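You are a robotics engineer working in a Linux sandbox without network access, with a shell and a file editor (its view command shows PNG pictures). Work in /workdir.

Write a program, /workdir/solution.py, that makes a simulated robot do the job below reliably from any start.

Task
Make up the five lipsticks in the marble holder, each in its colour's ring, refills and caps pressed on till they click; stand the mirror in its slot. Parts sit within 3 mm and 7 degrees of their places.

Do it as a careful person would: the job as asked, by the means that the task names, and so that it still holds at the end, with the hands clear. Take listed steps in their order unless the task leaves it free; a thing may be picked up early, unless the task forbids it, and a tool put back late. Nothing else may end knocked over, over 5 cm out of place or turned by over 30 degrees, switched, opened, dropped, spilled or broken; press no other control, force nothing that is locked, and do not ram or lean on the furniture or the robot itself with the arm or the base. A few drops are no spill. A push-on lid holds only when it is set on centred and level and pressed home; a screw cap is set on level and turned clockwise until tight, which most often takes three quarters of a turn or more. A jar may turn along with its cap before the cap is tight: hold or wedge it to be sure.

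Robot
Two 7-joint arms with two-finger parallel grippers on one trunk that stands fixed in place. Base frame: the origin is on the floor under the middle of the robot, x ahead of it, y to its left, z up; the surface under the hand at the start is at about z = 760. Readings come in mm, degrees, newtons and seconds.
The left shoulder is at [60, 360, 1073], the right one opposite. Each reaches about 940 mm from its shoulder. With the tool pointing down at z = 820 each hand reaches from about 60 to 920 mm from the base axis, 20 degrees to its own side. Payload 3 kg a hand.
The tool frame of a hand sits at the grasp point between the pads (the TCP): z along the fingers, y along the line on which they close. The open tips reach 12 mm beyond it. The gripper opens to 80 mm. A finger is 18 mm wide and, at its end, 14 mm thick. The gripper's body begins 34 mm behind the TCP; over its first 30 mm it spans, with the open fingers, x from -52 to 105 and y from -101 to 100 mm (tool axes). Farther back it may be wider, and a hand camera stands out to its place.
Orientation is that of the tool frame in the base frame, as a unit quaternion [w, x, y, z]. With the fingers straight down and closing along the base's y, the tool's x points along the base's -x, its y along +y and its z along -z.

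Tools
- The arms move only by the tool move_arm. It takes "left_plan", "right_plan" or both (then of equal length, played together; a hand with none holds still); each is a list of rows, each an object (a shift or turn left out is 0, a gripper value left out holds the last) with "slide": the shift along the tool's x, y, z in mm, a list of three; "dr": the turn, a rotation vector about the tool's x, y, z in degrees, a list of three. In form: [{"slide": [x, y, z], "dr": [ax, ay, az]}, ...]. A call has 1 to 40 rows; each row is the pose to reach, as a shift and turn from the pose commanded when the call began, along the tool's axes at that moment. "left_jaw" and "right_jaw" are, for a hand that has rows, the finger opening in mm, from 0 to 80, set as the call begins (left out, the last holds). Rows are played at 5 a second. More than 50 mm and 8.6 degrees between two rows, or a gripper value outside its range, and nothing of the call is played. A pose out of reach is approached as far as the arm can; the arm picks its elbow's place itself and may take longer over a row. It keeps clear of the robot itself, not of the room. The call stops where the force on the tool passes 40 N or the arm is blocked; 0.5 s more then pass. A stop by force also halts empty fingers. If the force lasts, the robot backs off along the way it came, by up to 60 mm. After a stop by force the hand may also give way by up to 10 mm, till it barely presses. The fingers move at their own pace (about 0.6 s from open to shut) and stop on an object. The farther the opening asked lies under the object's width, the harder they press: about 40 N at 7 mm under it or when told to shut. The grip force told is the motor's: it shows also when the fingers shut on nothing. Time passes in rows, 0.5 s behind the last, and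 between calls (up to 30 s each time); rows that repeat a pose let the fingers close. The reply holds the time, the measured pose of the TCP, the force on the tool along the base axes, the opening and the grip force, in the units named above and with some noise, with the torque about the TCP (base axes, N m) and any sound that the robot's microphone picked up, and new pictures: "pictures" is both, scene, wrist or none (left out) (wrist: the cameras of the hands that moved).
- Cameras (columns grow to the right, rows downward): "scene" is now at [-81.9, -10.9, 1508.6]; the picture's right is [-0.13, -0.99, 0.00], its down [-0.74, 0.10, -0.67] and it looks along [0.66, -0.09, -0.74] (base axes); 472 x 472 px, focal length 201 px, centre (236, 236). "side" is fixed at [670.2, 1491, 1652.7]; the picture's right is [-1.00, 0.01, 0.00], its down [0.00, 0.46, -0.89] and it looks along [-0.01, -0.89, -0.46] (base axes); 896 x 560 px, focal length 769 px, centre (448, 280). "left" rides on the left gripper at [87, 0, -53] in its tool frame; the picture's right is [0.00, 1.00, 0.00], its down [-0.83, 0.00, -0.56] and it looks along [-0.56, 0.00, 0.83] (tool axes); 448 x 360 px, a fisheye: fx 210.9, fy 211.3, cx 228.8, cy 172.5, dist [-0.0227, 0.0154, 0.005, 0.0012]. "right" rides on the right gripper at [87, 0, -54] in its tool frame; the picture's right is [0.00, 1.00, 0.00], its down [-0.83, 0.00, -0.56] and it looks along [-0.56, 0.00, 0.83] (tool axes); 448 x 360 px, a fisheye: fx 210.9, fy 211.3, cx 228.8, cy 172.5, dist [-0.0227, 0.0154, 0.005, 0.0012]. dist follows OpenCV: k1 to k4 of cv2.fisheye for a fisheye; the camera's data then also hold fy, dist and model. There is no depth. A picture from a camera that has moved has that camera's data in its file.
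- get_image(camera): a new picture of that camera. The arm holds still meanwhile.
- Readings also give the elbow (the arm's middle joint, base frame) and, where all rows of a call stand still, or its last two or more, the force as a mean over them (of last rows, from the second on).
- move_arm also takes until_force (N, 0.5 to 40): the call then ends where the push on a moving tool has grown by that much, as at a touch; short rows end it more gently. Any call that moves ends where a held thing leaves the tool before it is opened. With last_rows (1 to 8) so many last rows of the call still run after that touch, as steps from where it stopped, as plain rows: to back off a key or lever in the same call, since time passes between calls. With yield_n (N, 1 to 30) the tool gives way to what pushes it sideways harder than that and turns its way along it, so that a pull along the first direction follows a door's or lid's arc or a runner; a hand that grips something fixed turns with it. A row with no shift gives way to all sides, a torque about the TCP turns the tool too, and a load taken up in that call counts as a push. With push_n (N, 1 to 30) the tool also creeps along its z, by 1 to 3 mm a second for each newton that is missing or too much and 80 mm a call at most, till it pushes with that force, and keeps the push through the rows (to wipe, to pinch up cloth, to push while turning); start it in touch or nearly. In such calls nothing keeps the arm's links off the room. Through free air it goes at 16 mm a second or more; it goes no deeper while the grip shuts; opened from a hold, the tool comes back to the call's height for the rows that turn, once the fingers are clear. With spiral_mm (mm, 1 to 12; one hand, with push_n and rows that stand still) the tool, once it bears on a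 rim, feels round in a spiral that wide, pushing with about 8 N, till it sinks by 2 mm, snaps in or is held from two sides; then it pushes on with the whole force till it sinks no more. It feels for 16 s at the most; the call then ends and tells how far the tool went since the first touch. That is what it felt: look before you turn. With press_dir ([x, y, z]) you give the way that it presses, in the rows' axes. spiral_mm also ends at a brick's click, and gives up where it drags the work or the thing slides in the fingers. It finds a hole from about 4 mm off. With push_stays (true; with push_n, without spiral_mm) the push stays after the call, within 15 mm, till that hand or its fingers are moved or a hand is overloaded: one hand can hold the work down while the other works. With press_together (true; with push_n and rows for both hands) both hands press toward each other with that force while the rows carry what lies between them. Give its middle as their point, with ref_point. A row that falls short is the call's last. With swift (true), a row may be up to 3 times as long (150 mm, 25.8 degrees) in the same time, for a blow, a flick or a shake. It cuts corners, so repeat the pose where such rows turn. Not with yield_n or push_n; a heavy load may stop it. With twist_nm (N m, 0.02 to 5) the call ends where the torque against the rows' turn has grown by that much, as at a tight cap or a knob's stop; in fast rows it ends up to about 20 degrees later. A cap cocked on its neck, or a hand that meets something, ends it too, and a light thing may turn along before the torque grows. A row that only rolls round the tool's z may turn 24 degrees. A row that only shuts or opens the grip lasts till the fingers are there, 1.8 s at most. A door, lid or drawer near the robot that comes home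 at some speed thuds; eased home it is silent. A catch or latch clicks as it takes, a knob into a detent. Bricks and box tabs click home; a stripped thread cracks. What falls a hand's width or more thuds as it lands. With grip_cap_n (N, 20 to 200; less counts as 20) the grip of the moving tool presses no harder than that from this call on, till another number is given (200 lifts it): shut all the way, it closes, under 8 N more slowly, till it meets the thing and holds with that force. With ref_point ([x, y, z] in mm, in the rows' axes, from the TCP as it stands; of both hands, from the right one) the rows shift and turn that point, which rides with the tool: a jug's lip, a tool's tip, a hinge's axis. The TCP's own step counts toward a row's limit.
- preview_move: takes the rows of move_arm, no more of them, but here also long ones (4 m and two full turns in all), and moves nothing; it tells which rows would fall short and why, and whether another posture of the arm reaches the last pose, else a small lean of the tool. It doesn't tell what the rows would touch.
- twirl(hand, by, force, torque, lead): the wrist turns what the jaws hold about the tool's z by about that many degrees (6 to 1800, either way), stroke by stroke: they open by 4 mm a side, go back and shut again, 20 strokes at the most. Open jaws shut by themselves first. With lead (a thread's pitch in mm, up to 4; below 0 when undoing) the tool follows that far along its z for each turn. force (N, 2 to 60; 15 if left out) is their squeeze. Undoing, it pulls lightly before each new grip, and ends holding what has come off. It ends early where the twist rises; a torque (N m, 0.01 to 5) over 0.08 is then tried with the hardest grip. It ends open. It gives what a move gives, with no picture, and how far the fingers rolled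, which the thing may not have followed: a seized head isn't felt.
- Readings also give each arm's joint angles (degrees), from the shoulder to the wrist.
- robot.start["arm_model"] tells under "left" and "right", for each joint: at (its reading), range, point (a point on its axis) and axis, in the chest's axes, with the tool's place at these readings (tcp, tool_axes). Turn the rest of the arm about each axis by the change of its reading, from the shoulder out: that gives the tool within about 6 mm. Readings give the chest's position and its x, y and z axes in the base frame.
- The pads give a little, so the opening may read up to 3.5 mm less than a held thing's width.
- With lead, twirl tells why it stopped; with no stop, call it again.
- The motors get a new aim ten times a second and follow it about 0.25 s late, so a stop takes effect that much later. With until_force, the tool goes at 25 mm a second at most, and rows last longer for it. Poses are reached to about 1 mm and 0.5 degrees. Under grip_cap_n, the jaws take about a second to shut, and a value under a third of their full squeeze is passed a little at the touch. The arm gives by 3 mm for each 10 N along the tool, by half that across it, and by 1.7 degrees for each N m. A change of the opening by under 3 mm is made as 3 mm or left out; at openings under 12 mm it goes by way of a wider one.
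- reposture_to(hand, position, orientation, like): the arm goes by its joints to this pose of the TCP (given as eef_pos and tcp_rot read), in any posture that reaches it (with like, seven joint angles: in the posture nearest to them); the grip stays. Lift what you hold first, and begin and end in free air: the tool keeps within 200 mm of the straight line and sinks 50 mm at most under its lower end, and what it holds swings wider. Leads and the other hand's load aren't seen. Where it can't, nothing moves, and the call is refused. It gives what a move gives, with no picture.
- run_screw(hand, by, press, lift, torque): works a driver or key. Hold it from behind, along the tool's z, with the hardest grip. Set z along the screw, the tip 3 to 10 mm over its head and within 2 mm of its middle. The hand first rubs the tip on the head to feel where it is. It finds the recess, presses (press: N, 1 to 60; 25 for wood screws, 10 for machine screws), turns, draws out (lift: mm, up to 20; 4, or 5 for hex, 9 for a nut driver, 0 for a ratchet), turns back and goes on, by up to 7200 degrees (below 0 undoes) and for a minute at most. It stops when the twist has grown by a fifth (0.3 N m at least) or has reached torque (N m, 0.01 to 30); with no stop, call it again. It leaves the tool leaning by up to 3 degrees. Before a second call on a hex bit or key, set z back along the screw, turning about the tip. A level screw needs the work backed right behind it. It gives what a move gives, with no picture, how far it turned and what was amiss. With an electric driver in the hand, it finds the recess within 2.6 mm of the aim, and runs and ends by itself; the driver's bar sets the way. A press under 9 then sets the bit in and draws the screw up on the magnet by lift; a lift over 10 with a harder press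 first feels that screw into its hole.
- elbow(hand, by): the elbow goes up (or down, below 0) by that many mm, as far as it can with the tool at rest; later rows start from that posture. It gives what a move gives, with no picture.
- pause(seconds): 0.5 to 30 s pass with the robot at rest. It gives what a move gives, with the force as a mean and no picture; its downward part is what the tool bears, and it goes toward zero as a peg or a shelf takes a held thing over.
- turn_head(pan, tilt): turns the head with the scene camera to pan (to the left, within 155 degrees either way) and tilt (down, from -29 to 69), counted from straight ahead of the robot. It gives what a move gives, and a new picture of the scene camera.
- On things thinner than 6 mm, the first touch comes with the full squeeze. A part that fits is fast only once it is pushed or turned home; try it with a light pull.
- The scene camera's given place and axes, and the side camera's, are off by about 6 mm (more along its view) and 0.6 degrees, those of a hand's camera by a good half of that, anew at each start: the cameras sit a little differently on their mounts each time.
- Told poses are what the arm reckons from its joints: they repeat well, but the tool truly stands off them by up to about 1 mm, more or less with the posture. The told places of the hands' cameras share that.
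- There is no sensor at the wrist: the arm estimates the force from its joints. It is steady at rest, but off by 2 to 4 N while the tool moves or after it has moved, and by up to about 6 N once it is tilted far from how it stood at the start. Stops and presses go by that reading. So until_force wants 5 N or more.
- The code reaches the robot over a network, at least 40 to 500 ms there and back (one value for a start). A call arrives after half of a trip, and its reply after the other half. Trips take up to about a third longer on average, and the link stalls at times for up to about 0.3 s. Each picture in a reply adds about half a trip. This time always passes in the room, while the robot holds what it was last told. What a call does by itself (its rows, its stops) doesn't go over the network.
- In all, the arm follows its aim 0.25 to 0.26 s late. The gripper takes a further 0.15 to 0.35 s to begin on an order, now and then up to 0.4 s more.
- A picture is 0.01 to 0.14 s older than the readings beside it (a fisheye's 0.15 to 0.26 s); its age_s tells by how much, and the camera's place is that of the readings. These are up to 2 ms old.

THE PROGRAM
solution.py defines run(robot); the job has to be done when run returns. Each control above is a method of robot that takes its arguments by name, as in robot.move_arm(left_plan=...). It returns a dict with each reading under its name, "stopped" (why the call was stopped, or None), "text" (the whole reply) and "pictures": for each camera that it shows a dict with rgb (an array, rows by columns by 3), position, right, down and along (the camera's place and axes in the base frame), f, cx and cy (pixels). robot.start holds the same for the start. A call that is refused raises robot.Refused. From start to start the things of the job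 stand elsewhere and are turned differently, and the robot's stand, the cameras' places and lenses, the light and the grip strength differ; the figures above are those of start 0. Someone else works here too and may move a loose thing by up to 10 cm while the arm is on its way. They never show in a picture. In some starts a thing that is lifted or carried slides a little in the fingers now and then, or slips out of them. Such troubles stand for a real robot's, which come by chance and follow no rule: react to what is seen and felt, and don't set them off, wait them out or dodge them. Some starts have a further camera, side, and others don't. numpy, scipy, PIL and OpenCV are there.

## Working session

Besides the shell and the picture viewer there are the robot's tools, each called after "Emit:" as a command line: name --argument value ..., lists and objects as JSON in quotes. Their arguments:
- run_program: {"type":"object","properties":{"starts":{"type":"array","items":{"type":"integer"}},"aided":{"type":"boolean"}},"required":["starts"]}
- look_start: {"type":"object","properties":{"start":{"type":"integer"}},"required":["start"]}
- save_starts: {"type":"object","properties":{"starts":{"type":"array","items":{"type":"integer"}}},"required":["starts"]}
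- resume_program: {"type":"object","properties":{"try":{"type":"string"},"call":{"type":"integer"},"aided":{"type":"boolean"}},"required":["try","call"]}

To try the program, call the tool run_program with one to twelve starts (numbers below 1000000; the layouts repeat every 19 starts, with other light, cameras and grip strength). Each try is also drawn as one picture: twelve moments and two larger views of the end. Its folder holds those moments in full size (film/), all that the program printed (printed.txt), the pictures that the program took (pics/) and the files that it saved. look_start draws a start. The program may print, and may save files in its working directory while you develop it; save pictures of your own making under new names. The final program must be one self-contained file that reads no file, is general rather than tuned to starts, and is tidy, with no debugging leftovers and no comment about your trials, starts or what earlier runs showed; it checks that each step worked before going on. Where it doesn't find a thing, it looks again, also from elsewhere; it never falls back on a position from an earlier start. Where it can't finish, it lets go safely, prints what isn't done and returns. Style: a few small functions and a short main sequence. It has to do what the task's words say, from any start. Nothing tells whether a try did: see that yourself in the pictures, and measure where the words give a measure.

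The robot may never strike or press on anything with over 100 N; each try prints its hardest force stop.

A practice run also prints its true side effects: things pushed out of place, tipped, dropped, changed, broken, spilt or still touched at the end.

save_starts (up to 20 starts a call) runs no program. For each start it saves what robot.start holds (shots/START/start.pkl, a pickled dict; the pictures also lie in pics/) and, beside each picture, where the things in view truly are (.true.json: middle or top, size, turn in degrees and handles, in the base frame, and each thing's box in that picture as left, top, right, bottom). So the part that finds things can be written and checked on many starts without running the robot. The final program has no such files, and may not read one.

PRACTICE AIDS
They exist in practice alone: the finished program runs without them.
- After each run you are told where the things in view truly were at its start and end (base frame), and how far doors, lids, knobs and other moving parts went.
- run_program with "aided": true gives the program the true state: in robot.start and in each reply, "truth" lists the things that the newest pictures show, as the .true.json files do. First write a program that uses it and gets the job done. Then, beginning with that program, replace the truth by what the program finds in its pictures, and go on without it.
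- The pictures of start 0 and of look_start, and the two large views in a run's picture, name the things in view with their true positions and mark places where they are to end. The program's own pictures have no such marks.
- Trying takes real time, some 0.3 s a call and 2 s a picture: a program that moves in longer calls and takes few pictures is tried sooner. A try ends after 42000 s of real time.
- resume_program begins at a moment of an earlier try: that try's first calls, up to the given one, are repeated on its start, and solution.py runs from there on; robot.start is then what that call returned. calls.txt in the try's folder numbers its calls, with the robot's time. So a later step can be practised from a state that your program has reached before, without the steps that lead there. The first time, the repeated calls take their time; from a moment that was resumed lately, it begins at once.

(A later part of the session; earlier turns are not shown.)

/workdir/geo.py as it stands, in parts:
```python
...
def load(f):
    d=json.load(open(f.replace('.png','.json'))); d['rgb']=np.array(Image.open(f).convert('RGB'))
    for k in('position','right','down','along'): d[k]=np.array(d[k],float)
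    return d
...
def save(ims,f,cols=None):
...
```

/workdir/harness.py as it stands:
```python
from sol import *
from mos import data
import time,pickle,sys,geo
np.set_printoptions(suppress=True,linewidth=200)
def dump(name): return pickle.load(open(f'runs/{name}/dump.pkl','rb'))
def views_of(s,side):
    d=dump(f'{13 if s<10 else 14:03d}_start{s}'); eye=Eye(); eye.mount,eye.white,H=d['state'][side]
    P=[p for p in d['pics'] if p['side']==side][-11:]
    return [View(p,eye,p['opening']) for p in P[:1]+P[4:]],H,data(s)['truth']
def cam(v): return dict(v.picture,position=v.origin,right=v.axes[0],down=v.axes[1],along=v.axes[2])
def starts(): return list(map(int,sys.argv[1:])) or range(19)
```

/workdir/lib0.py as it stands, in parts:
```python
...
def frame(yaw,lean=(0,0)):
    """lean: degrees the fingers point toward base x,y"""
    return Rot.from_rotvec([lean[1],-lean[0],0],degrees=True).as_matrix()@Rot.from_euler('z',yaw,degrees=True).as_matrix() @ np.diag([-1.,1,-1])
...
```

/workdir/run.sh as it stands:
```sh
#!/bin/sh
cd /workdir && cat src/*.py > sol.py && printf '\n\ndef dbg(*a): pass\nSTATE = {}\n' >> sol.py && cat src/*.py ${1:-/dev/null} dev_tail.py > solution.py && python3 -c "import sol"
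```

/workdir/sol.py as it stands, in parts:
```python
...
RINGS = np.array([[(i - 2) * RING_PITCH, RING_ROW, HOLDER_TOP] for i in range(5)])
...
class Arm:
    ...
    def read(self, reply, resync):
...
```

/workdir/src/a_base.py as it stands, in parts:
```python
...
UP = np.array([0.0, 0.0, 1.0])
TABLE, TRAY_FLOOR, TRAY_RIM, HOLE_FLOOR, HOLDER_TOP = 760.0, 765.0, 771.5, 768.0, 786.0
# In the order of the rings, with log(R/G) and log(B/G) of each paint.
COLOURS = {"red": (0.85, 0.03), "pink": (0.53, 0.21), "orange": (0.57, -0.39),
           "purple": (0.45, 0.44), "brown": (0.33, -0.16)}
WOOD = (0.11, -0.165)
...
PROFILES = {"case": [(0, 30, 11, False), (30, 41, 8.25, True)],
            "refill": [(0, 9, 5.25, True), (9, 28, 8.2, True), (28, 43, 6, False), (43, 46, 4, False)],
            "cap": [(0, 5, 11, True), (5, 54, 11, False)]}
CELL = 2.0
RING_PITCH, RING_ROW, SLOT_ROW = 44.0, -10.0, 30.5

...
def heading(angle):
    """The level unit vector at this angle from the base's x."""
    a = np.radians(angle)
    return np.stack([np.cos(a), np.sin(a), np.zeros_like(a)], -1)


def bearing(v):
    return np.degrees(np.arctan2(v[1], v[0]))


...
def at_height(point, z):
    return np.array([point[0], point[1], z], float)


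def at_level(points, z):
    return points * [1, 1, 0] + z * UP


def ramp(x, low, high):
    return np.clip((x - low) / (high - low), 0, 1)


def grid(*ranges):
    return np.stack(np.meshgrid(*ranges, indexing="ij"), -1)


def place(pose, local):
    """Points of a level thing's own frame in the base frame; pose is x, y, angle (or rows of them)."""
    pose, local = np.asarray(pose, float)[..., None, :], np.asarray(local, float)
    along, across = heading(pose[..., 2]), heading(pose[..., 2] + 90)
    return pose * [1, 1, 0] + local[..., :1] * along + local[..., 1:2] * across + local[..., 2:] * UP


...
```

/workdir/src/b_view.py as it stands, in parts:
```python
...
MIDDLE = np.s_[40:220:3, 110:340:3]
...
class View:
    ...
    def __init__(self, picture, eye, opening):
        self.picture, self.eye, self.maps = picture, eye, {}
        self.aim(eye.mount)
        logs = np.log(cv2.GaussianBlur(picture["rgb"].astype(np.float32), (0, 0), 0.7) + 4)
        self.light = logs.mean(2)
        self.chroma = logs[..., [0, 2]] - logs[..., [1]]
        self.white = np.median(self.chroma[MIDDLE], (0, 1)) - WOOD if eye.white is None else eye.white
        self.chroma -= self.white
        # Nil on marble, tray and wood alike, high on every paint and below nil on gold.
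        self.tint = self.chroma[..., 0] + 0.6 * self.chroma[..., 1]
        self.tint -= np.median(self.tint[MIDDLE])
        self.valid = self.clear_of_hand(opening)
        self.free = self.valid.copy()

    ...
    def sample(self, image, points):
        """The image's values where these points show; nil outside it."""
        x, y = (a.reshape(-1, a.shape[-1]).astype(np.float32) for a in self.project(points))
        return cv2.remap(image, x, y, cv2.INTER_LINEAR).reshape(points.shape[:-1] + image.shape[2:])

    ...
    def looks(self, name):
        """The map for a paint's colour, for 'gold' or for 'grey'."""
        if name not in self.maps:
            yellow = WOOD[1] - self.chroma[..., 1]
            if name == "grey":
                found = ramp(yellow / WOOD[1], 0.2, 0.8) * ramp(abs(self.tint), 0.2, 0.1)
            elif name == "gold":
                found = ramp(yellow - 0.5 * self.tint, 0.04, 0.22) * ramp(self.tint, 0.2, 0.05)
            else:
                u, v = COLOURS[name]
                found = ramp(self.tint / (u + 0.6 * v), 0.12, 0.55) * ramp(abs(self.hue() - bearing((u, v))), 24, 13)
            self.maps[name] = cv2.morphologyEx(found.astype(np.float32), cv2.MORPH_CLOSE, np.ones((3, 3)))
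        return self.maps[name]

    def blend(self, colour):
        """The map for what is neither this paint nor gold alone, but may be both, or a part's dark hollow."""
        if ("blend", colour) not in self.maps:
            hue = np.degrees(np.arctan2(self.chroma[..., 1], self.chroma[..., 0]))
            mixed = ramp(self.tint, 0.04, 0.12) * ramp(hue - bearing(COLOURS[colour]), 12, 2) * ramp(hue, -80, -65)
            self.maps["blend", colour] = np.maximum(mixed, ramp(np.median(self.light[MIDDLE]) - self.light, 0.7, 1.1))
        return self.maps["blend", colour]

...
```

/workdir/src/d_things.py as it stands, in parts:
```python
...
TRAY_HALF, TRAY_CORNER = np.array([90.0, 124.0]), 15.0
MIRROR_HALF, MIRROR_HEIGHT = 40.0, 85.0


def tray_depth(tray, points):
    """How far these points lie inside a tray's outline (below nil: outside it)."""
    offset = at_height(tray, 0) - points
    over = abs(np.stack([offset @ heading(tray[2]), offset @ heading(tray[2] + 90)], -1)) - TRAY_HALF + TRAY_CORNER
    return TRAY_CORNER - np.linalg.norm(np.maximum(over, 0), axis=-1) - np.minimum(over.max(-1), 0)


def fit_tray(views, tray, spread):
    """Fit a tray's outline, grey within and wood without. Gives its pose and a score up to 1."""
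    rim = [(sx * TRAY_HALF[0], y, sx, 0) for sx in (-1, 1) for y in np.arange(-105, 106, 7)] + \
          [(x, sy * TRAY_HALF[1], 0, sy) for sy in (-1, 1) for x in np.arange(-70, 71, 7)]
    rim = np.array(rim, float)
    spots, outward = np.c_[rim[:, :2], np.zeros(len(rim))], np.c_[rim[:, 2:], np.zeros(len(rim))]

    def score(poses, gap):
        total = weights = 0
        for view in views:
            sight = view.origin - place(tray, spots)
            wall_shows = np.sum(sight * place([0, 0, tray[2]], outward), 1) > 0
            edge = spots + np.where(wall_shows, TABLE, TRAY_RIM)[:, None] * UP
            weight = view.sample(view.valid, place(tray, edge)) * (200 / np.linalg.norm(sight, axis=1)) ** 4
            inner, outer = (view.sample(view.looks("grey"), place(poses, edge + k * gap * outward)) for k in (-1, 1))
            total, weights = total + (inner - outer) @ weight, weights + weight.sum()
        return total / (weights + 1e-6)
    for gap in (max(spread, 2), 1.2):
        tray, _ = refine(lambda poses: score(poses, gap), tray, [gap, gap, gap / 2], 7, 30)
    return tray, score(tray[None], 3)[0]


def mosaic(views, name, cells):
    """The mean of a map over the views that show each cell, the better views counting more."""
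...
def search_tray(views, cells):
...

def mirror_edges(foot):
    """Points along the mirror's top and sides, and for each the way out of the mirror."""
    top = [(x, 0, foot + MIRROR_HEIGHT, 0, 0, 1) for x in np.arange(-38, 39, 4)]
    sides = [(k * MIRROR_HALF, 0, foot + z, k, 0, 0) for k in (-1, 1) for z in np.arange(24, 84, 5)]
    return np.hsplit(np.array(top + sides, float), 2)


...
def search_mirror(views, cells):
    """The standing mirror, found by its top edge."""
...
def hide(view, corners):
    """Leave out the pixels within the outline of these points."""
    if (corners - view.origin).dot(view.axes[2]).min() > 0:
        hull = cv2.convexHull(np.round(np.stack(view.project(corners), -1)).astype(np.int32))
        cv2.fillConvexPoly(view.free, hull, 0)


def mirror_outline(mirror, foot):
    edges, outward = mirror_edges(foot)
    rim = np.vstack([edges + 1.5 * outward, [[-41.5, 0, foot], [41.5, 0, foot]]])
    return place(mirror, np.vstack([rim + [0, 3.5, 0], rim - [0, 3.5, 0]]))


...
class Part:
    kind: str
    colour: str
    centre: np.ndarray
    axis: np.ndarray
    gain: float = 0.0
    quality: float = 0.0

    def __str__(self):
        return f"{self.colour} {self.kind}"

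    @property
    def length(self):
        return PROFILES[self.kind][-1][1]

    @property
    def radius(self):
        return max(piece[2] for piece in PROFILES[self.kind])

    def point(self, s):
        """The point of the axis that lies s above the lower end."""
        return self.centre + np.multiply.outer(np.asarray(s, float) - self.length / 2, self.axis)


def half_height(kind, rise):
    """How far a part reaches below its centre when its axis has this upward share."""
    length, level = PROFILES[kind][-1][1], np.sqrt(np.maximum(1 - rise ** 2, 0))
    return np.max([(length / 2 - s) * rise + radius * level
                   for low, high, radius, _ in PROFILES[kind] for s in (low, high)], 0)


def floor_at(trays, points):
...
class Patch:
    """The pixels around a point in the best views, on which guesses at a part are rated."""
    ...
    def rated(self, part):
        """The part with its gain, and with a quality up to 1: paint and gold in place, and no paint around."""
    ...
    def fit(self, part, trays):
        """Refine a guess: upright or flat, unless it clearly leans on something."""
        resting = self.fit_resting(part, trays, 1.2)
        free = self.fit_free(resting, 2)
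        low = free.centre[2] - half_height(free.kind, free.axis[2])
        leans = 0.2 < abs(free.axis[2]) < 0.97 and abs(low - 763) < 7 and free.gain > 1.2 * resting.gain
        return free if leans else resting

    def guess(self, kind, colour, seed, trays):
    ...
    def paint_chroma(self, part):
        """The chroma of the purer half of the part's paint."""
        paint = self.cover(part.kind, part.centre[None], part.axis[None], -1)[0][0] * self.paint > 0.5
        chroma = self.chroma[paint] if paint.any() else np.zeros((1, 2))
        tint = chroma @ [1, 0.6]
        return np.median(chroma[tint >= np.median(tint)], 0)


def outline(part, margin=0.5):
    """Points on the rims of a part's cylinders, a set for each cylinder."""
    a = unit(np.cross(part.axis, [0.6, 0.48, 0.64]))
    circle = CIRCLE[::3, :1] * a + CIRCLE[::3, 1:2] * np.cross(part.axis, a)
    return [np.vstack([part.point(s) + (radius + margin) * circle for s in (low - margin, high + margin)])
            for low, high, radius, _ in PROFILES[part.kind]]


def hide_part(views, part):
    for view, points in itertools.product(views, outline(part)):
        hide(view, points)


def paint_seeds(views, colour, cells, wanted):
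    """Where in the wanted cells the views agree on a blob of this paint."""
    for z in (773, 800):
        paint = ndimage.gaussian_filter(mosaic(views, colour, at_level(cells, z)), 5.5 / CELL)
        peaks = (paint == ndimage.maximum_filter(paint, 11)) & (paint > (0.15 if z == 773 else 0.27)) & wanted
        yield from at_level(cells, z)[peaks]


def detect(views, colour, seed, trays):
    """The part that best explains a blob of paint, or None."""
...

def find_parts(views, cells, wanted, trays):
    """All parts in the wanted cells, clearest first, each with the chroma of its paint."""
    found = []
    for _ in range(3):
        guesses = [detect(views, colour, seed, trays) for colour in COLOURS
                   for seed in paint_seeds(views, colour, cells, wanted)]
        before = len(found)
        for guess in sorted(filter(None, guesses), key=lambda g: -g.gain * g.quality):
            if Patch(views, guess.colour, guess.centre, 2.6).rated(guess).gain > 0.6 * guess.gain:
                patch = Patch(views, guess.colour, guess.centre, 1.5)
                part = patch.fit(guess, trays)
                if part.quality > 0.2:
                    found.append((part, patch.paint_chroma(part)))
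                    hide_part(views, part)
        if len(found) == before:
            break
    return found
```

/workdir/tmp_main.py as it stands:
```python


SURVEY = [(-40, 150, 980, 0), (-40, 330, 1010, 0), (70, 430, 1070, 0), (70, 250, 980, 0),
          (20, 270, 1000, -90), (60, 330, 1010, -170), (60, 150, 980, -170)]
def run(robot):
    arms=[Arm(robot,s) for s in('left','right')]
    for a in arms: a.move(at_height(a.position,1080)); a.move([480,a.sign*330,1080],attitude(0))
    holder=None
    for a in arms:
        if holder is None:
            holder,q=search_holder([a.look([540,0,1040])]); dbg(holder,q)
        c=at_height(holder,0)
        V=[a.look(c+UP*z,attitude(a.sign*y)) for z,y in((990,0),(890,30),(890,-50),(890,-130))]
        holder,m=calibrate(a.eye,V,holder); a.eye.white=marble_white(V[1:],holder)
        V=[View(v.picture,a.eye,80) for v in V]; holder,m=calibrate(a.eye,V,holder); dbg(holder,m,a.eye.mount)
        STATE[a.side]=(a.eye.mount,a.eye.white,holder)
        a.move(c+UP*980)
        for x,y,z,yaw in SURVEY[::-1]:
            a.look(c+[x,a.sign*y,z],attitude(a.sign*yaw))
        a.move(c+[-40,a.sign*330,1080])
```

View /workdir/v/a.png

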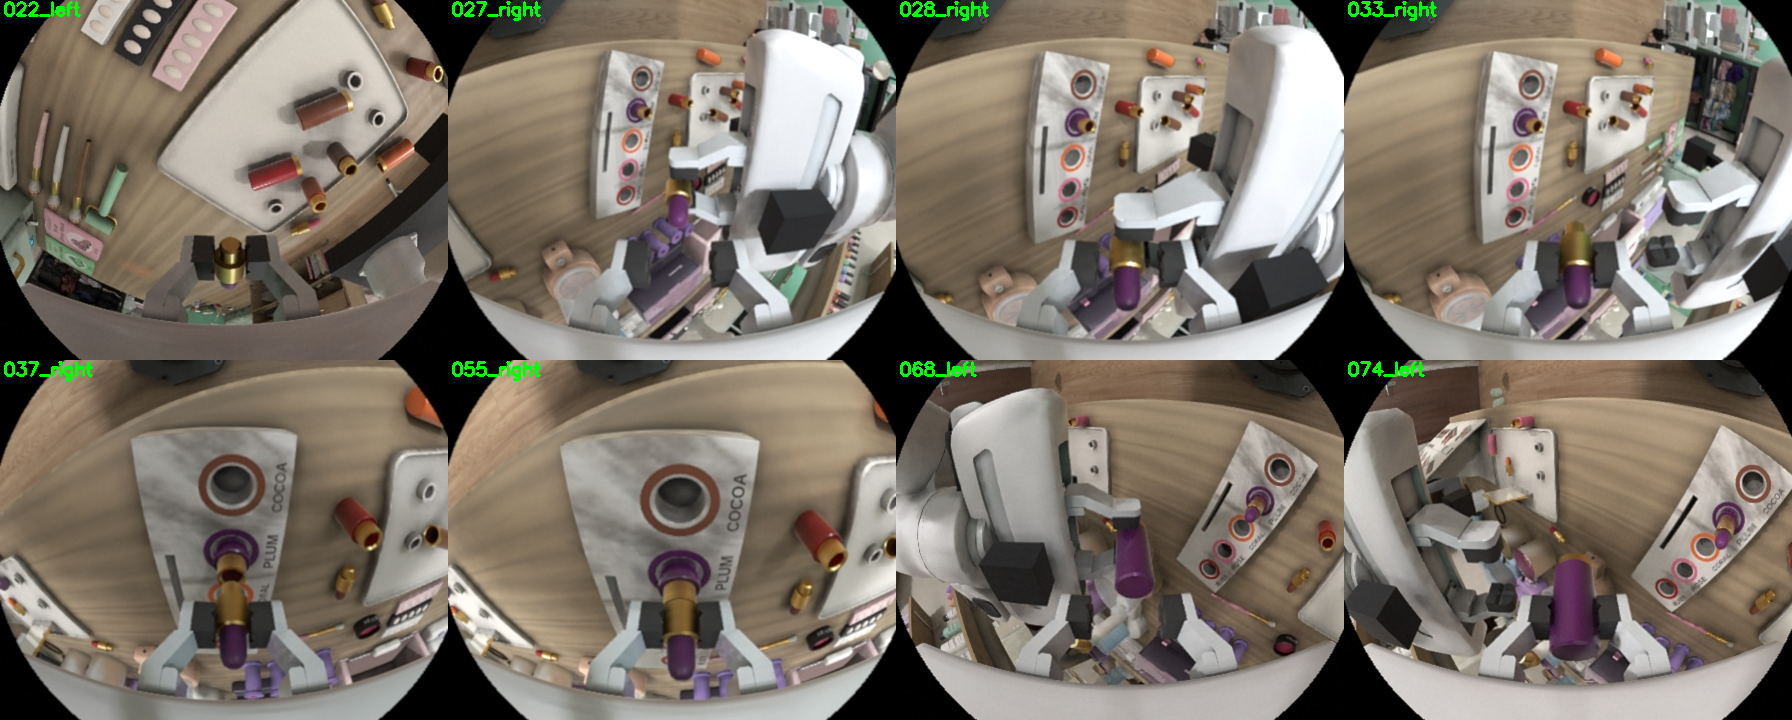

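```bash
cd /workdir && export OMP_NUM_THREADS=1 OPENBLAS_NUM_THREADS=1 && python3 - <<'E'
s=open('src/d_things.py').read()
old=s[s.index("def tray_depth"):s.index("def fit_tray")]
new='''def depth_in(pose, points, half=TRAY_HALF, corner=TRAY_CORNER):
    """How far these points lie inside a rounded oblong, by default a tray's outline (below nil: outside)."""
    offset = points - at_height(pose, 0)
    x, y = (abs(offset @ heading(pose[2] + 90 * i)) - half[i] + corner for i in (0, 1))
    return corner - beyond(x, y)


'''
s=s.replace(old,new).replace("tray_depth(","depth_in(")
s=s.replace('''def mirror_edges(foot):''','''def search_stands(views, tray):
    """The small empty rings that are fixed on a tray, in its own frame."""
    local = grid(np.arange(-76, 77, 1.0), np.arange(-110, 111, 1.0), [STAND_TOP])[:, :, 0]
    radius = np.linalg.norm(grid(*[np.arange(-9, 10)] * 2), axis=-1)
    ring, hole = abs(radius - 7.2) < 1, radius < 4
    cells = place(tray, local)
    match = cv2.filter2D(mosaic(views, "light", cells), -1, ring / ring.sum() - hole / hole.sum())
    grey = ndimage.uniform_filter(mosaic(views, "grey", cells), 15)
    return local[(match == ndimage.maximum_filter(match, 21)) & (match > 0.2) & (grey > 0.6)]


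def mirror_edges(foot):''')
s=s.replace("MIRROR_HALF, MIRROR_HEIGHT = 40.0, 85.0","MIRROR_HALF, MIRROR_HEIGHT, STAND_TOP = 40.0, 85.0, 774.0")
s=s.replace("    quality: float = 0.0\n","    quality: float = 0.0\n    chroma: np.ndarray = None\n")
open('src/d_things.py','w').write(s)
s=open('src/a_base.py').read()
s=s.replace('''def grid(''','''def beyond(a, b):
    """The distance to a solid's corner, from the distances beyond its two faces (below nil: inside it)."""
    return np.hypot(np.maximum(a, 0), np.maximum(b, 0)) + np.minimum(np.maximum(a, b), 0)


def grid(''')
open('src/a_base.py','w').write(s)
s=open('src/b_view.py').read()
s=s.replace("        self.light = logs.mean(2)\n","        self.light = self.maps[\"light\"] = logs.mean(2) - np.median(logs[MIDDLE])\n")
s=s.replace("ramp(np.median(self.light[MIDDLE]) - self.light, 0.7, 1.1)","ramp(-self.light, 0.7, 1.1)")
s=s.replace("for 'gold' or for 'grey'","for 'gold', 'grey' or 'light'")
open('src/b_view.py','w').write(s)
E
sed -i 's/tray_depth(/depth_in(/g' t_*.py; ./run.sh tmp_main.py; cat > t_stands.py <<'E'
from harness import *
TR=pickle.load(open('data/tray.pkl','rb')); F=pickle.load(open('data/found.pkl','rb'))
for s in starts():
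  row=[]
  for side in('left','right'):
    V,H,T=views_of(s,side); tray=TR[s,side]
    for v in V: hide(v,mirror_outline(TR[s,'mirror'],765))
    for p,c in F[s]: hide_part(V,p)
    local = grid(np.arange(-76, 77, 1.0), np.arange(-110, 111, 1.0), [STAND_TOP])[:, :, 0]
    radius = np.linalg.norm(grid(*[np.arange(-9, 10)] * 2), axis=-1)
    ring, hole = abs(radius - 7.2) < 1, radius < 4
    cells = place(tray, local)
    match = cv2.filter2D(mosaic(V, "light", cells), -1, ring / ring.sum() - hole / hole.sum())
    grey = ndimage.uniform_filter(mosaic(V, "grey", cells), 15)
    pk=(match == ndimage.maximum_filter(match, 21)) & (match > 0.17)
    row+=['%d,%d %.2f %.1f'%(*l[:2],m,g) for l,m,g in zip(local[pk],match[pk],grey[pk])]+['||']
  print(s,*row,sep='; ')
E
python3 t_stands.py
```

```text
0; -67,38 0.22 0.7; -55,-78 0.69 1.0; -55,82 0.62 1.0; 0,-79 0.63 1.0; ||; -62,-90 0.21 0.3; -55,30 0.18 0.5; -55,80 0.67 0.9; -33,-102 0.39 0.3; 1,80 0.73 0.9; 33,-90 0.18 0.4; 48,-98 0.31 0.4; 63,-79 0.22 0.6; 65,21 0.36 0.5; 66,-24 0.41 0.4; 66,-1 0.39 0.4; 76,-58 0.22 0.5; ||
1; -55,-79 0.61 1.0; -55,81 0.71 0.8; -41,-82 0.24 0.8; -40,47 0.27 0.6; -36,33 0.25 0.6; 0,-79 0.67 1.0; ||; -76,19 0.18 0.6; -55,80 0.88 0.9; -54,-110 0.38 0.5; -29,8 0.20 0.7; -19,-14 0.23 0.4; 0,80 0.89 0.9; 64,-41 0.31 0.5; 65,16 0.26 0.5; 66,1 0.27 0.5; 67,-23 0.26 0.4; 76,96 0.19 0.4; ||
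2; -55,-80 0.74 1.0; -55,79 0.77 1.0; -2,36 0.23 0.6; 0,-81 0.70 1.0; 21,-29 0.26 0.6; ||; -66,-91 0.19 0.5; -56,-15 0.29 0.6; -55,80 0.70 0.9; -46,11 0.32 0.6; -42,-94 0.18 0.5; -20,-38 0.21 0.4; -16,-110 0.31 0.4; 0,80 0.67 0.9; 17,-23 0.19 0.5; 64,12 0.39 0.3; 64,29 0.40 0.4; 65,-19 0.37 0.4; ||
3; -55,-80 0.70 1.0; -55,80 0.72 0.9; -53,66 0.36 0.6; 0,-79 0.65 1.0; ||; -55,81 0.55 1.0; -46,32 0.37 0.4; 1,81 0.53 1.0; 42,41 0.31 0.6; 64,10 0.38 0.4; 64,29 0.35 0.6; 65,-29 0.40 0.5; ||
4; -55,-79 0.72 1.0; -55,81 0.80 1.0; -28,-34 0.32 0.4; 0,-79 0.71 1.0; ||; -55,80 0.82 0.8; 0,80 0.75 0.9; 64,9 0.38 0.2; 65,-31 0.43 0.4; ||
5; -55,-80 0.76 0.9; -55,80 0.76 0.9; -41,-79 0.29 0.6; -26,9 0.23 0.7; -21,-7 0.29 0.7; 0,-80 0.74 1.0; 45,-85 0.19 0.3; 59,-96 0.27 0.2; 64,-49 0.23 0.6; 69,-64 0.25 0.5; ||; -55,80 0.66 0.9; -43,52 0.19 0.2; -41,81 0.28 0.7; -23,22 0.18 0.3; 0,80 0.76 0.9; 55,-51 0.32 0.5; 65,11 0.31 0.3; 66,-24 0.38 0.3; 66,-2 0.30 0.2; 76,-71 0.21 0.5; ||
6; -55,-81 0.79 1.0; -55,79 0.81 1.0; 0,-81 0.67 1.0; 15,-84 0.31 0.5; ||; -55,80 0.78 0.9; -47,27 0.20 0.5; -9,-23 0.18 0.4; 0,80 0.73 1.0; 37,-64 0.19 0.3; 64,16 0.33 0.4; 65,-14 0.35 0.4; ||
7; -55,-79 0.62 1.0; -55,80 0.66 0.9; -53,-95 0.23 0.6; -45,54 0.23 0.6; 0,-79 0.61 1.0; ||; -55,80 0.71 0.9; -37,-63 0.26 0.7; 0,80 0.75 0.9; 16,-41 0.19 0.6; 64,30 0.40 0.5; 65,1 0.38 0.3; 65,16 0.37 0.4; 66,-27 0.41 0.4; ||
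8; -56,-81 0.84 1.0; -56,79 0.84 1.0; -8,92 0.33 0.5; -1,-81 0.67 1.0; 1,-37 0.18 0.5; 4,-95 0.26 0.7; 26,-55 0.26 0.3; 31,-110 0.30 0.5; 58,-60 0.18 0.6; 68,-45 0.18 0.6; 76,-103 0.23 0.5; ||; -55,80 0.71 0.9; 0,79 0.74 1.0; 9,-40 0.22 0.4; 22,27 0.20 0.7; 26,8 0.19 0.5; 66,-6 0.37 0.4; 66,18 0.34 0.5; 67,-25 0.34 0.4; ||
9; -55,-80 0.69 1.0; -55,80 0.67 1.0; 0,-80 0.67 1.0; 14,27 0.19 0.5; ||; -55,80 0.78 1.0; -37,30 0.23 0.6; -31,42 0.22 0.6; -9,-51 0.19 0.4; 0,80 0.78 0.9; 47,-2 0.19 0.6; 64,-30 0.38 0.4; 64,-17 0.46 0.3; 64,8 0.37 0.4; 64,27 0.26 0.6; ||
10; -55,-79 0.62 1.0; -55,82 0.77 1.0; -5,-19 0.18 0.7; 0,-79 0.61 1.0; 63,-16 0.21 0.4; 76,-62 0.18 0.2; ||; -55,80 0.71 1.0; -34,-49 0.18 0.3; 1,80 0.64 1.0; 6,5 0.20 0.4; 55,45 0.19 0.7; 63,-39 0.34 0.5; 63,62 0.20 0.5; 65,6 0.29 0.4; 65,29 0.29 0.5; ||
11; -66,-54 0.23 0.6; -66,32 0.32 0.4; -58,67 0.38 0.6; -55,-79 0.68 1.0; -55,81 0.66 1.0; -36,31 0.25 0.5; -31,14 0.22 0.6; 0,-79 0.64 0.9; 47,-29 0.22 0.6; 64,-24 0.21 0.6; ||; -76,5 0.23 0.5; -56,-99 0.19 0.3; -55,81 0.89 0.9; -12,-65 0.19 0.7; 0,81 0.87 0.9; 5,-110 0.17 0.6; 47,7 0.19 0.6; 63,10 0.32 0.5; 64,-19 0.41 0.4; 64,-3 0.36 0.3; 64,32 0.30 0.6; ||
12; -55,-79 0.67 0.9; -55,81 0.69 0.9; -42,74 0.36 0.6; -39,45 0.21 0.5; 0,-79 0.62 0.9; 8,-27 0.39 0.6; ||; -55,81 0.66 0.9; -19,14 0.22 0.4; 0,81 0.60 0.8; 26,-9 0.19 0.7; 41,91 0.17 0.5; 64,2 0.38 0.2; 64,23 0.34 0.4; 65,-29 0.44 0.3; ||
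13; -55,-80 0.72 0.9; -55,79 0.71 0.9; -1,-81 0.66 1.0; ||; -55,79 0.61 0.8; 0,79 0.59 0.9; 29,-93 0.20 0.5; 54,-103 0.20 0.6; 65,-29 0.40 0.2; 65,30 0.37 0.3; ||
14; -56,-80 0.77 1.0; -55,80 0.80 0.9; -29,-30 0.18 0.7; -1,-79 0.66 1.0; 52,50 0.29 0.1; 63,67 0.35 0.6; 65,83 0.32 0.6; 76,-76 0.19 0.4; ||; -69,82 0.19 0.5; -55,80 0.64 0.9; -49,66 0.29 0.6; -1,33 0.29 0.5; 0,79 0.62 0.9; 3,65 0.22 0.5; 64,-30 0.39 0.2; 64,4 0.38 0.1; 65,28 0.35 0.5; 76,-90 0.21 0.6; ||
15; -55,-80 0.80 1.0; -55,80 0.93 0.9; -14,85 0.31 0.4; 0,-80 0.71 1.0; 8,69 0.24 0.6; 23,16 0.18 0.4; ||; -55,80 1.04 0.9; -39,-37 0.32 0.6; -36,-72 0.21 0.2; -30,-53 0.29 0.6; 0,80 0.84 0.9; 53,-79 0.41 0.4; 65,-18 0.40 0.3; 65,5 0.37 0.3; 76,-100 0.30 0.4; ||
16; -55,-80 0.79 1.0; -55,80 0.79 1.0; -35,53 0.26 0.6; 0,-79 0.73 1.0; 33,12 0.21 0.6; 36,-1 0.19 0.5; 58,75 0.18 0.4; ||; -54,80 0.86 0.8; -40,-103 0.19 0.3; 1,80 0.83 0.9; 38,26 0.21 0.6; 47,89 0.17 0.7; 48,-32 0.20 0.6; 48,8 0.20 0.6; 49,-10 0.22 0.5; 65,-2 0.36 0.2; 65,30 0.38 0.4; 66,-21 0.37 0.3; 66,12 0.35 0.3; ||
17; -55,80 0.78 1.0; -54,-80 0.74 1.0; -41,10 0.20 0.6; -30,-9 0.22 0.6; -23,-21 0.22 0.7; 0,-80 0.69 1.0; 33,-41 0.22 0.5; 38,-1 0.19 0.4; 51,-68 0.31 0.5; ||; -54,80 0.68 1.0; 1,80 0.65 1.0; 18,40 0.30 0.5; 65,17 0.34 0.4; 67,-29 0.38 0.4; ||
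18; -55,-79 0.64 1.0; -55,81 0.67 1.0; 0,-79 0.64 1.0; 51,-61 0.18 0.4; ||; -55,80 0.74 1.0; -43,-41 0.20 0.4; -8,26 0.20 0.4; 0,80 0.73 1.0; 11,-56 0.19 0.5; 66,-18 0.38 0.3; 66,9 0.33 0.5; ||
```

```bash
cd /workdir && export OMP_NUM_THREADS=1 OPENBLAS_NUM_THREADS=1 && python3 - <<'E'
s=open('src/d_things.py').read()
s=s.replace('''    grey = ndimage.uniform_filter(mosaic(views, "grey", cells), 15)
    return local[(match == ndimage.maximum_filter(match, 21)) & (match > 0.2) & (grey > 0.6)]''','''    match *= ndimage.uniform_filter(mosaic(views, "grey", cells), 15)
    return local[(match == ndimage.maximum_filter(match, 21)) & (match > 0.35)]''')
s=s.replace('''        return self.centre + np.multiply.outer(np.asarray(s, float) - self.length / 2, self.axis)
''','''        return self.centre + np.multiply.outer(np.asarray(s, float) - self.length / 2, self.axis)

    def gap(self, points):
        """The distance of these points from the part."""
        offset = points - self.point(0)
        along = offset @ self.axis
        side = np.sqrt(np.maximum((offset * offset).sum(-1) - along * along, 0))
        return np.min([beyond(side - radius, abs(along - (low + high) / 2) - (high - low) / 2)
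                       for low, high, radius, _ in PROFILES[self.kind]], 0)
''')
old=s[s.index("def find_parts"):]
new='''def find_parts(views, cells, wanted, trays):
    """All parts in the wanted cells that the views still show, clearest first."""
    found = []
    for _ in range(3):
        guesses = [detect(views, colour, seed, trays) for colour in COLOURS
                   for seed in paint_seeds(views, colour, cells, wanted)]
        before = len(found)
        for guess in sorted(filter(None, guesses), key=lambda g: -g.gain * g.quality):
            if Patch(views, guess.colour, guess.centre, 2.6).rated(guess).gain > 0.6 * guess.gain:
                part = Patch(views, guess.colour, guess.centre, 1.5, most=5).fit(guess, trays)
                if part.quality > 0.25:
                    found.append(part)
                    hide_part(views, part)
        if len(found) == before:
            break
    return found
'''
s=s.replace(old,new)
s=s.replace("        return free if leans else resting\n","        part = free if leans else resting\n        return replace(part, chroma=self.paint_chroma(part))\n")
s=s.replace('''def hide_part(views, part):
    for view, points in itertools.product(views, outline(part)):''','''def hide_part(views, part, margin=0.5):
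    for view, points in itertools.product(views, outline(part, margin)):''')
open('src/d_things.py','w').write(s)
E
cat > src/e_scene.py <<'E'


# ---------------------------------------------------------------- the scene

HOLDER_HALF = np.array([117.5, 42.5])
VOXEL = 4.0
PLOT = grid(np.arange(160, 1000, VOXEL), np.arange(-800, 720, VOXEL), [0])[:, :, 0]
LEVELS = np.arange(TABLE + 3, 1100, 2 * VOXEL)
FAR = 15.0


def bare_floor(view, trays):
    """The pixels that show the table, a tray or a known thing."""
    rays = view.eye.rays @ view.axes
    spots = view.origin + rays * (TABLE - view.origin[2]) / np.minimum(rays[..., 2:], -0.05)
    wood = (np.linalg.norm(cv2.GaussianBlur(view.chroma, (0, 0), 1) - WOOD, axis=-1) < 0.08) & (view.valid > 0)
    wood &= view.light > np.median(view.light[wood]) - 0.4
    return view.valid * np.any([wood, view.free == 0] + [depth_in(tray, spots) > -5 for tray in trays], 0)


def clutter_heights(views, cells, trays):
    """How high unknown things may reach over each cell: up to where the views see the floor past them."""
    masks = [np.dstack([view.valid, bare_floor(view, trays)]) for view in views]
    seen, free = np.moveaxis([sum(view.sample(mask, at_level(cells, z)) for view, mask in zip(views, masks))
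                              for z in LEVELS[LEVELS < 1040]], -1, 0)
    solid, height = free < 0.4 + 0.12 * seen, LEVELS[:len(seen), None, None] - TABLE
    rooted = ndimage.binary_opening(solid & (np.cumsum(~solid, 0) <= 2) & (seen > 0.5), np.ones((2, 2, 2)))
    rooted = np.max(rooted * height, 0) * rooted[0]
    # Tall things may overhang within their footprint, and of mirror-like things only the top shows.
    rooted = np.minimum(ndimage.grey_dilation(ndimage.grey_opening(rooted, 3), (5, 21)), 4 * rooted)
    tops = ndimage.binary_opening(solid & (seen > 3.5) & (height < 100), np.ones((1, 3, 3)))
    beside_tall = ndimage.maximum_filter(rooted, 21) > 200
    return np.maximum(rooted, np.max(tops * height, 0) * ~beside_tall)


class Scene:
    """What is known of the things on the table."""

    def __init__(self):
        self.holder = self.middle = self.mirror = None
        self.trays, self.stands = {}, {}
        self.parts, self.placed = [], []
        self.heights, self.clutter = np.zeros(PLOT.shape[:2]), None

    def seat(self, kind, colour):
        """The part as it is to sit in the holder."""
        ring = place(self.holder, RINGS)[list(COLOURS).index(colour)]
        return Part(kind, colour, at_height(ring, SEATS[kind] + PROFILES[kind][-1][1] / 2), UP)

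    def hide_fixtures(self, views):
        """Leave the holder, what sits in it and the mirror out of these views."""
        for view in views:
            view.free = view.valid.copy()
            hide(view, place(self.holder, grid([-112, 112], [-32, 12], [HOLDER_TOP]).reshape(-1, 3)))
            if self.mirror is not None:
                hide(view, mirror_outline(self.mirror, TRAY_FLOOR))
        for kind, colour in self.placed:
            hide_part(views, self.seat(kind, colour), 2)

    def map_clutter(self, views, sign):
        """Renew the map of all other things on one side of the table."""
        for view in views:
            hide(view, place(self.holder, grid(*[[-h - 2, h + 2] for h in HOLDER_HALF], [TABLE, HOLDER_TOP]).reshape(-1, 3)))
        for part in self.parts:
            hide_part(views, part, 3)
        side = sign * (PLOT[0, :, 1] - self.middle[1]) > 0
        self.heights[:, side] = clutter_heights(views, PLOT[:, side], self.trays.values())
        self.heights *= np.all([depth_in(tray, PLOT) < -6 for tray in self.trays.values()], 0)
        self.heights *= depth_in(self.holder, PLOT, HOLDER_HALF) < -12
        solid = LEVELS[:, None, None] - TABLE <= self.heights
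        size = [2 * VOXEL, VOXEL, VOXEL]
        self.clutter = ndimage.distance_transform_edt(~solid, size) - ndimage.distance_transform_edt(solid, size)

    def clutter_gap(self, points):
        index = (points - PLOT[0, 0] - LEVELS[0] * UP) / [VOXEL, VOXEL, 2 * VOXEL]
        return ndimage.map_coordinates(self.clutter, np.moveaxis(index[..., [2, 0, 1]], -1, 0), order=1, mode="nearest")

    def blocks(self):
        """The upright fixtures: pose, half sizes, corner radius and top of each."""
        yield self.holder, HOLDER_HALF, 0, HOLDER_TOP
        for side, tray in self.trays.items():
            yield from ((at_height(spot, 0), (9, 9), 9, STAND_TOP) for spot in place(tray, self.stands[side]))
        if self.mirror is not None:
            yield self.mirror, (MIRROR_HALF, 2.5), 0, TRAY_FLOOR + MIRROR_HEIGHT
            yield self.mirror, (45, 9), 0, TRAY_FLOOR + 16

    def gap(self, points, without=None):
        """The distance of these points from the nearest known thing above the floor, up to FAR."""
        flat = points.reshape(-1, 3)
        gaps = np.full(len(flat), FAR)

        def add(centre, reach, top, gap):
            near = np.flatnonzero(flat[:, 2] < top + FAR)
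            near = near[np.hypot(*(flat[near, :2] - centre[:2]).T) < reach + FAR]
            gaps[near] = np.minimum(gaps[near], gap(flat[near]))
        for tray in self.trays.values():
            add(tray, 150, TRAY_RIM, lambda p: beyond(abs(depth_in(tray, p) - 2) - 2, p[:, 2] - TRAY_RIM))
        for pose, half, corner, top in self.blocks():
            add(pose, np.hypot(*half), top, lambda p: beyond(-depth_in(pose, p, half, corner), p[:, 2] - top))
        for part in self.parts + [self.seat(*name) for name in self.placed]:
            if part is not without:
                add(part.centre, 30, part.centre[2] + half_height(part.kind, part.axis[2]), part.gap)
        return gaps.reshape(points.shape[:-1])

    def identify(self, kind):
        """The loose parts of one kind, by the colour that each must have."""
        colours = [colour for colour in COLOURS if (kind, colour) not in self.placed]
        parts = [part for part in self.parts if part.kind == kind]

        def misfit(part, colour):
            hue = (bearing(part.chroma) - bearing(COLOURS[colour])) / 7
            purity = np.log((np.hypot(*part.chroma) + 0.01) / np.hypot(*COLOURS[colour])) / 0.22
            return hue ** 2 + purity ** 2 + 12 * max(1 - part.quality / (0.4 if kind == "case" else 0.6), 0) * 2
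        cost = np.array([[misfit(part, colour) for part in parts] + [16] * 5 for colour in colours]).reshape(len(colours), -1)
        return {colours[i]: parts[j] for i, j in zip(*linear_sum_assignment(cost)) if j < len(parts)}
E
python3 - <<'E'
s=open('/workdir/src/a_base.py').read()
s=s.replace('''CELL = 2.0
''','''SEATS = {"case": HOLE_FLOOR, "refill": 799.0, "cap": 798.0}  # the height of each part's lower end when it is home
CELL = 2.0
''')
s=s.replace('''COLOURS = {"red": (0.85, 0.03), "pink": (0.53, 0.21), "orange": (0.57, -0.39),
           "purple": (0.45, 0.44), "brown": (0.33, -0.16)}''','''COLOURS = {"red": (0.85, 0.03), "pink": (0.53, 0.2), "orange": (0.56, -0.38),
           "purple": (0.44, 0.42), "brown": (0.33, -0.16)}''')
open('/workdir/src/a_base.py','w').write(s)
E
cat > t_scene.py <<'E'
from harness import *
def one(s):
    t=time.time(); sc=Scene()
    for side,k in(('left',1),('right',-1)):
        V,H,T=views_of(s,side); sc.holder=sc.middle=H
        cells=grid(np.arange(250,900,CELL),H[1]+np.sort(k*np.arange(0,620,CELL)),[0])[:,:,0]
        sc.trays[side],q=search_tray(V,cells)
        if k<0: sc.mirror,q=search_mirror(V,cells)
        sc.hide_fixtures(V)
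        sc.parts+=find_parts(V,cells,depth_in(sc.trays[side],cells)>-130,[sc.trays[side]])
        sc.stands[side]=search_stands(V,sc.trays[side])
        sc.map_clutter(V,k)
    row=[]
    for kind in PROFILES:
        I=sc.identify(kind)
        for c in COLOURS:
            n=f'{c} lipstick {kind}'
            if c not in I: row.append('MISS '+n)
            elif n in T and np.linalg.norm(I[c].centre-T[n]['centre'])>4: row.append('%s off %.1f'%(n,np.linalg.norm(I[c].centre-T[n]['centre'])))
    print(s,'%.0fs'%(time.time()-t),len(sc.parts),[len(v) for v in sc.stands.values()],*row,flush=True)
    sc.clutter=sc.clutter.astype(np.float32)
    pickle.dump(sc,open(f'data/scene{s}.pkl','wb'))
import multiprocessing as mp
with mp.Pool(2) as P: P.map(one,starts(),1)
E
./run.sh tmp_main.py; time python3 t_scene.py | sort -n
cat > t_map.py <<'E'
from harness import *
ims=[]
for s in starts():
    sc=pickle.load(open(f'data/scene{s}.pkl','rb')); h=sc.heights
    im=cv2.applyColorMap(np.clip(h*255/280,0,255).astype(np.uint8),cv2.COLORMAP_TURBO)[...,::-1].copy(); im[h==0]=0
    im[sc.gap(at_level(PLOT,770))<1]=255
    i,j=((sc.holder[:2]-PLOT[0,0,:2])/4).astype(int)
    im=cv2.resize(im[max(i-50,0):i+80,max(j-160,0):j+150],None,fx=2,fy=2,interpolation=cv2.INTER_NEAREST); cv2.putText(im,str(s),(3,15),0,.6,(0,255,0),2); ims.append(im)
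geo.save(ims,'v/a.png',3)
E
python3 t_map.py
```

```text
0 19s 15 [3, 2] purple lipstick cap off 4.8
1 17s 15 [3, 2]
2 18s 15 [3, 2]
3 18s 17 [3, 2]
4 18s 16 [3, 2]
5 17s 15 [3, 2]
6 19s 16 [3, 2]
7 16s 15 [3, 2]
8 18s 15 [3, 2]
9 21s 15 [3, 2]
10 18s 15 [3, 2] orange lipstick case off 5.0
11 16s 16 [3, 2] pink lipstick cap off 4.4
12 20s 16 [3, 2]
13 18s 15 [3, 2] red lipstick refill off 4.1
14 18s 16 [3, 2]
15 17s 15 [3, 2] pink lipstick cap off 5.3
16 18s 15 [3, 2]
17 18s 15 [3, 2]
18 17s 15 [3, 2] orange lipstick case off 155.6 brown lipstick case off 156.1 pink lipstick refill off 4.0
real	2m57.922s
user	5m29.839s
sys	0m6.710s
```

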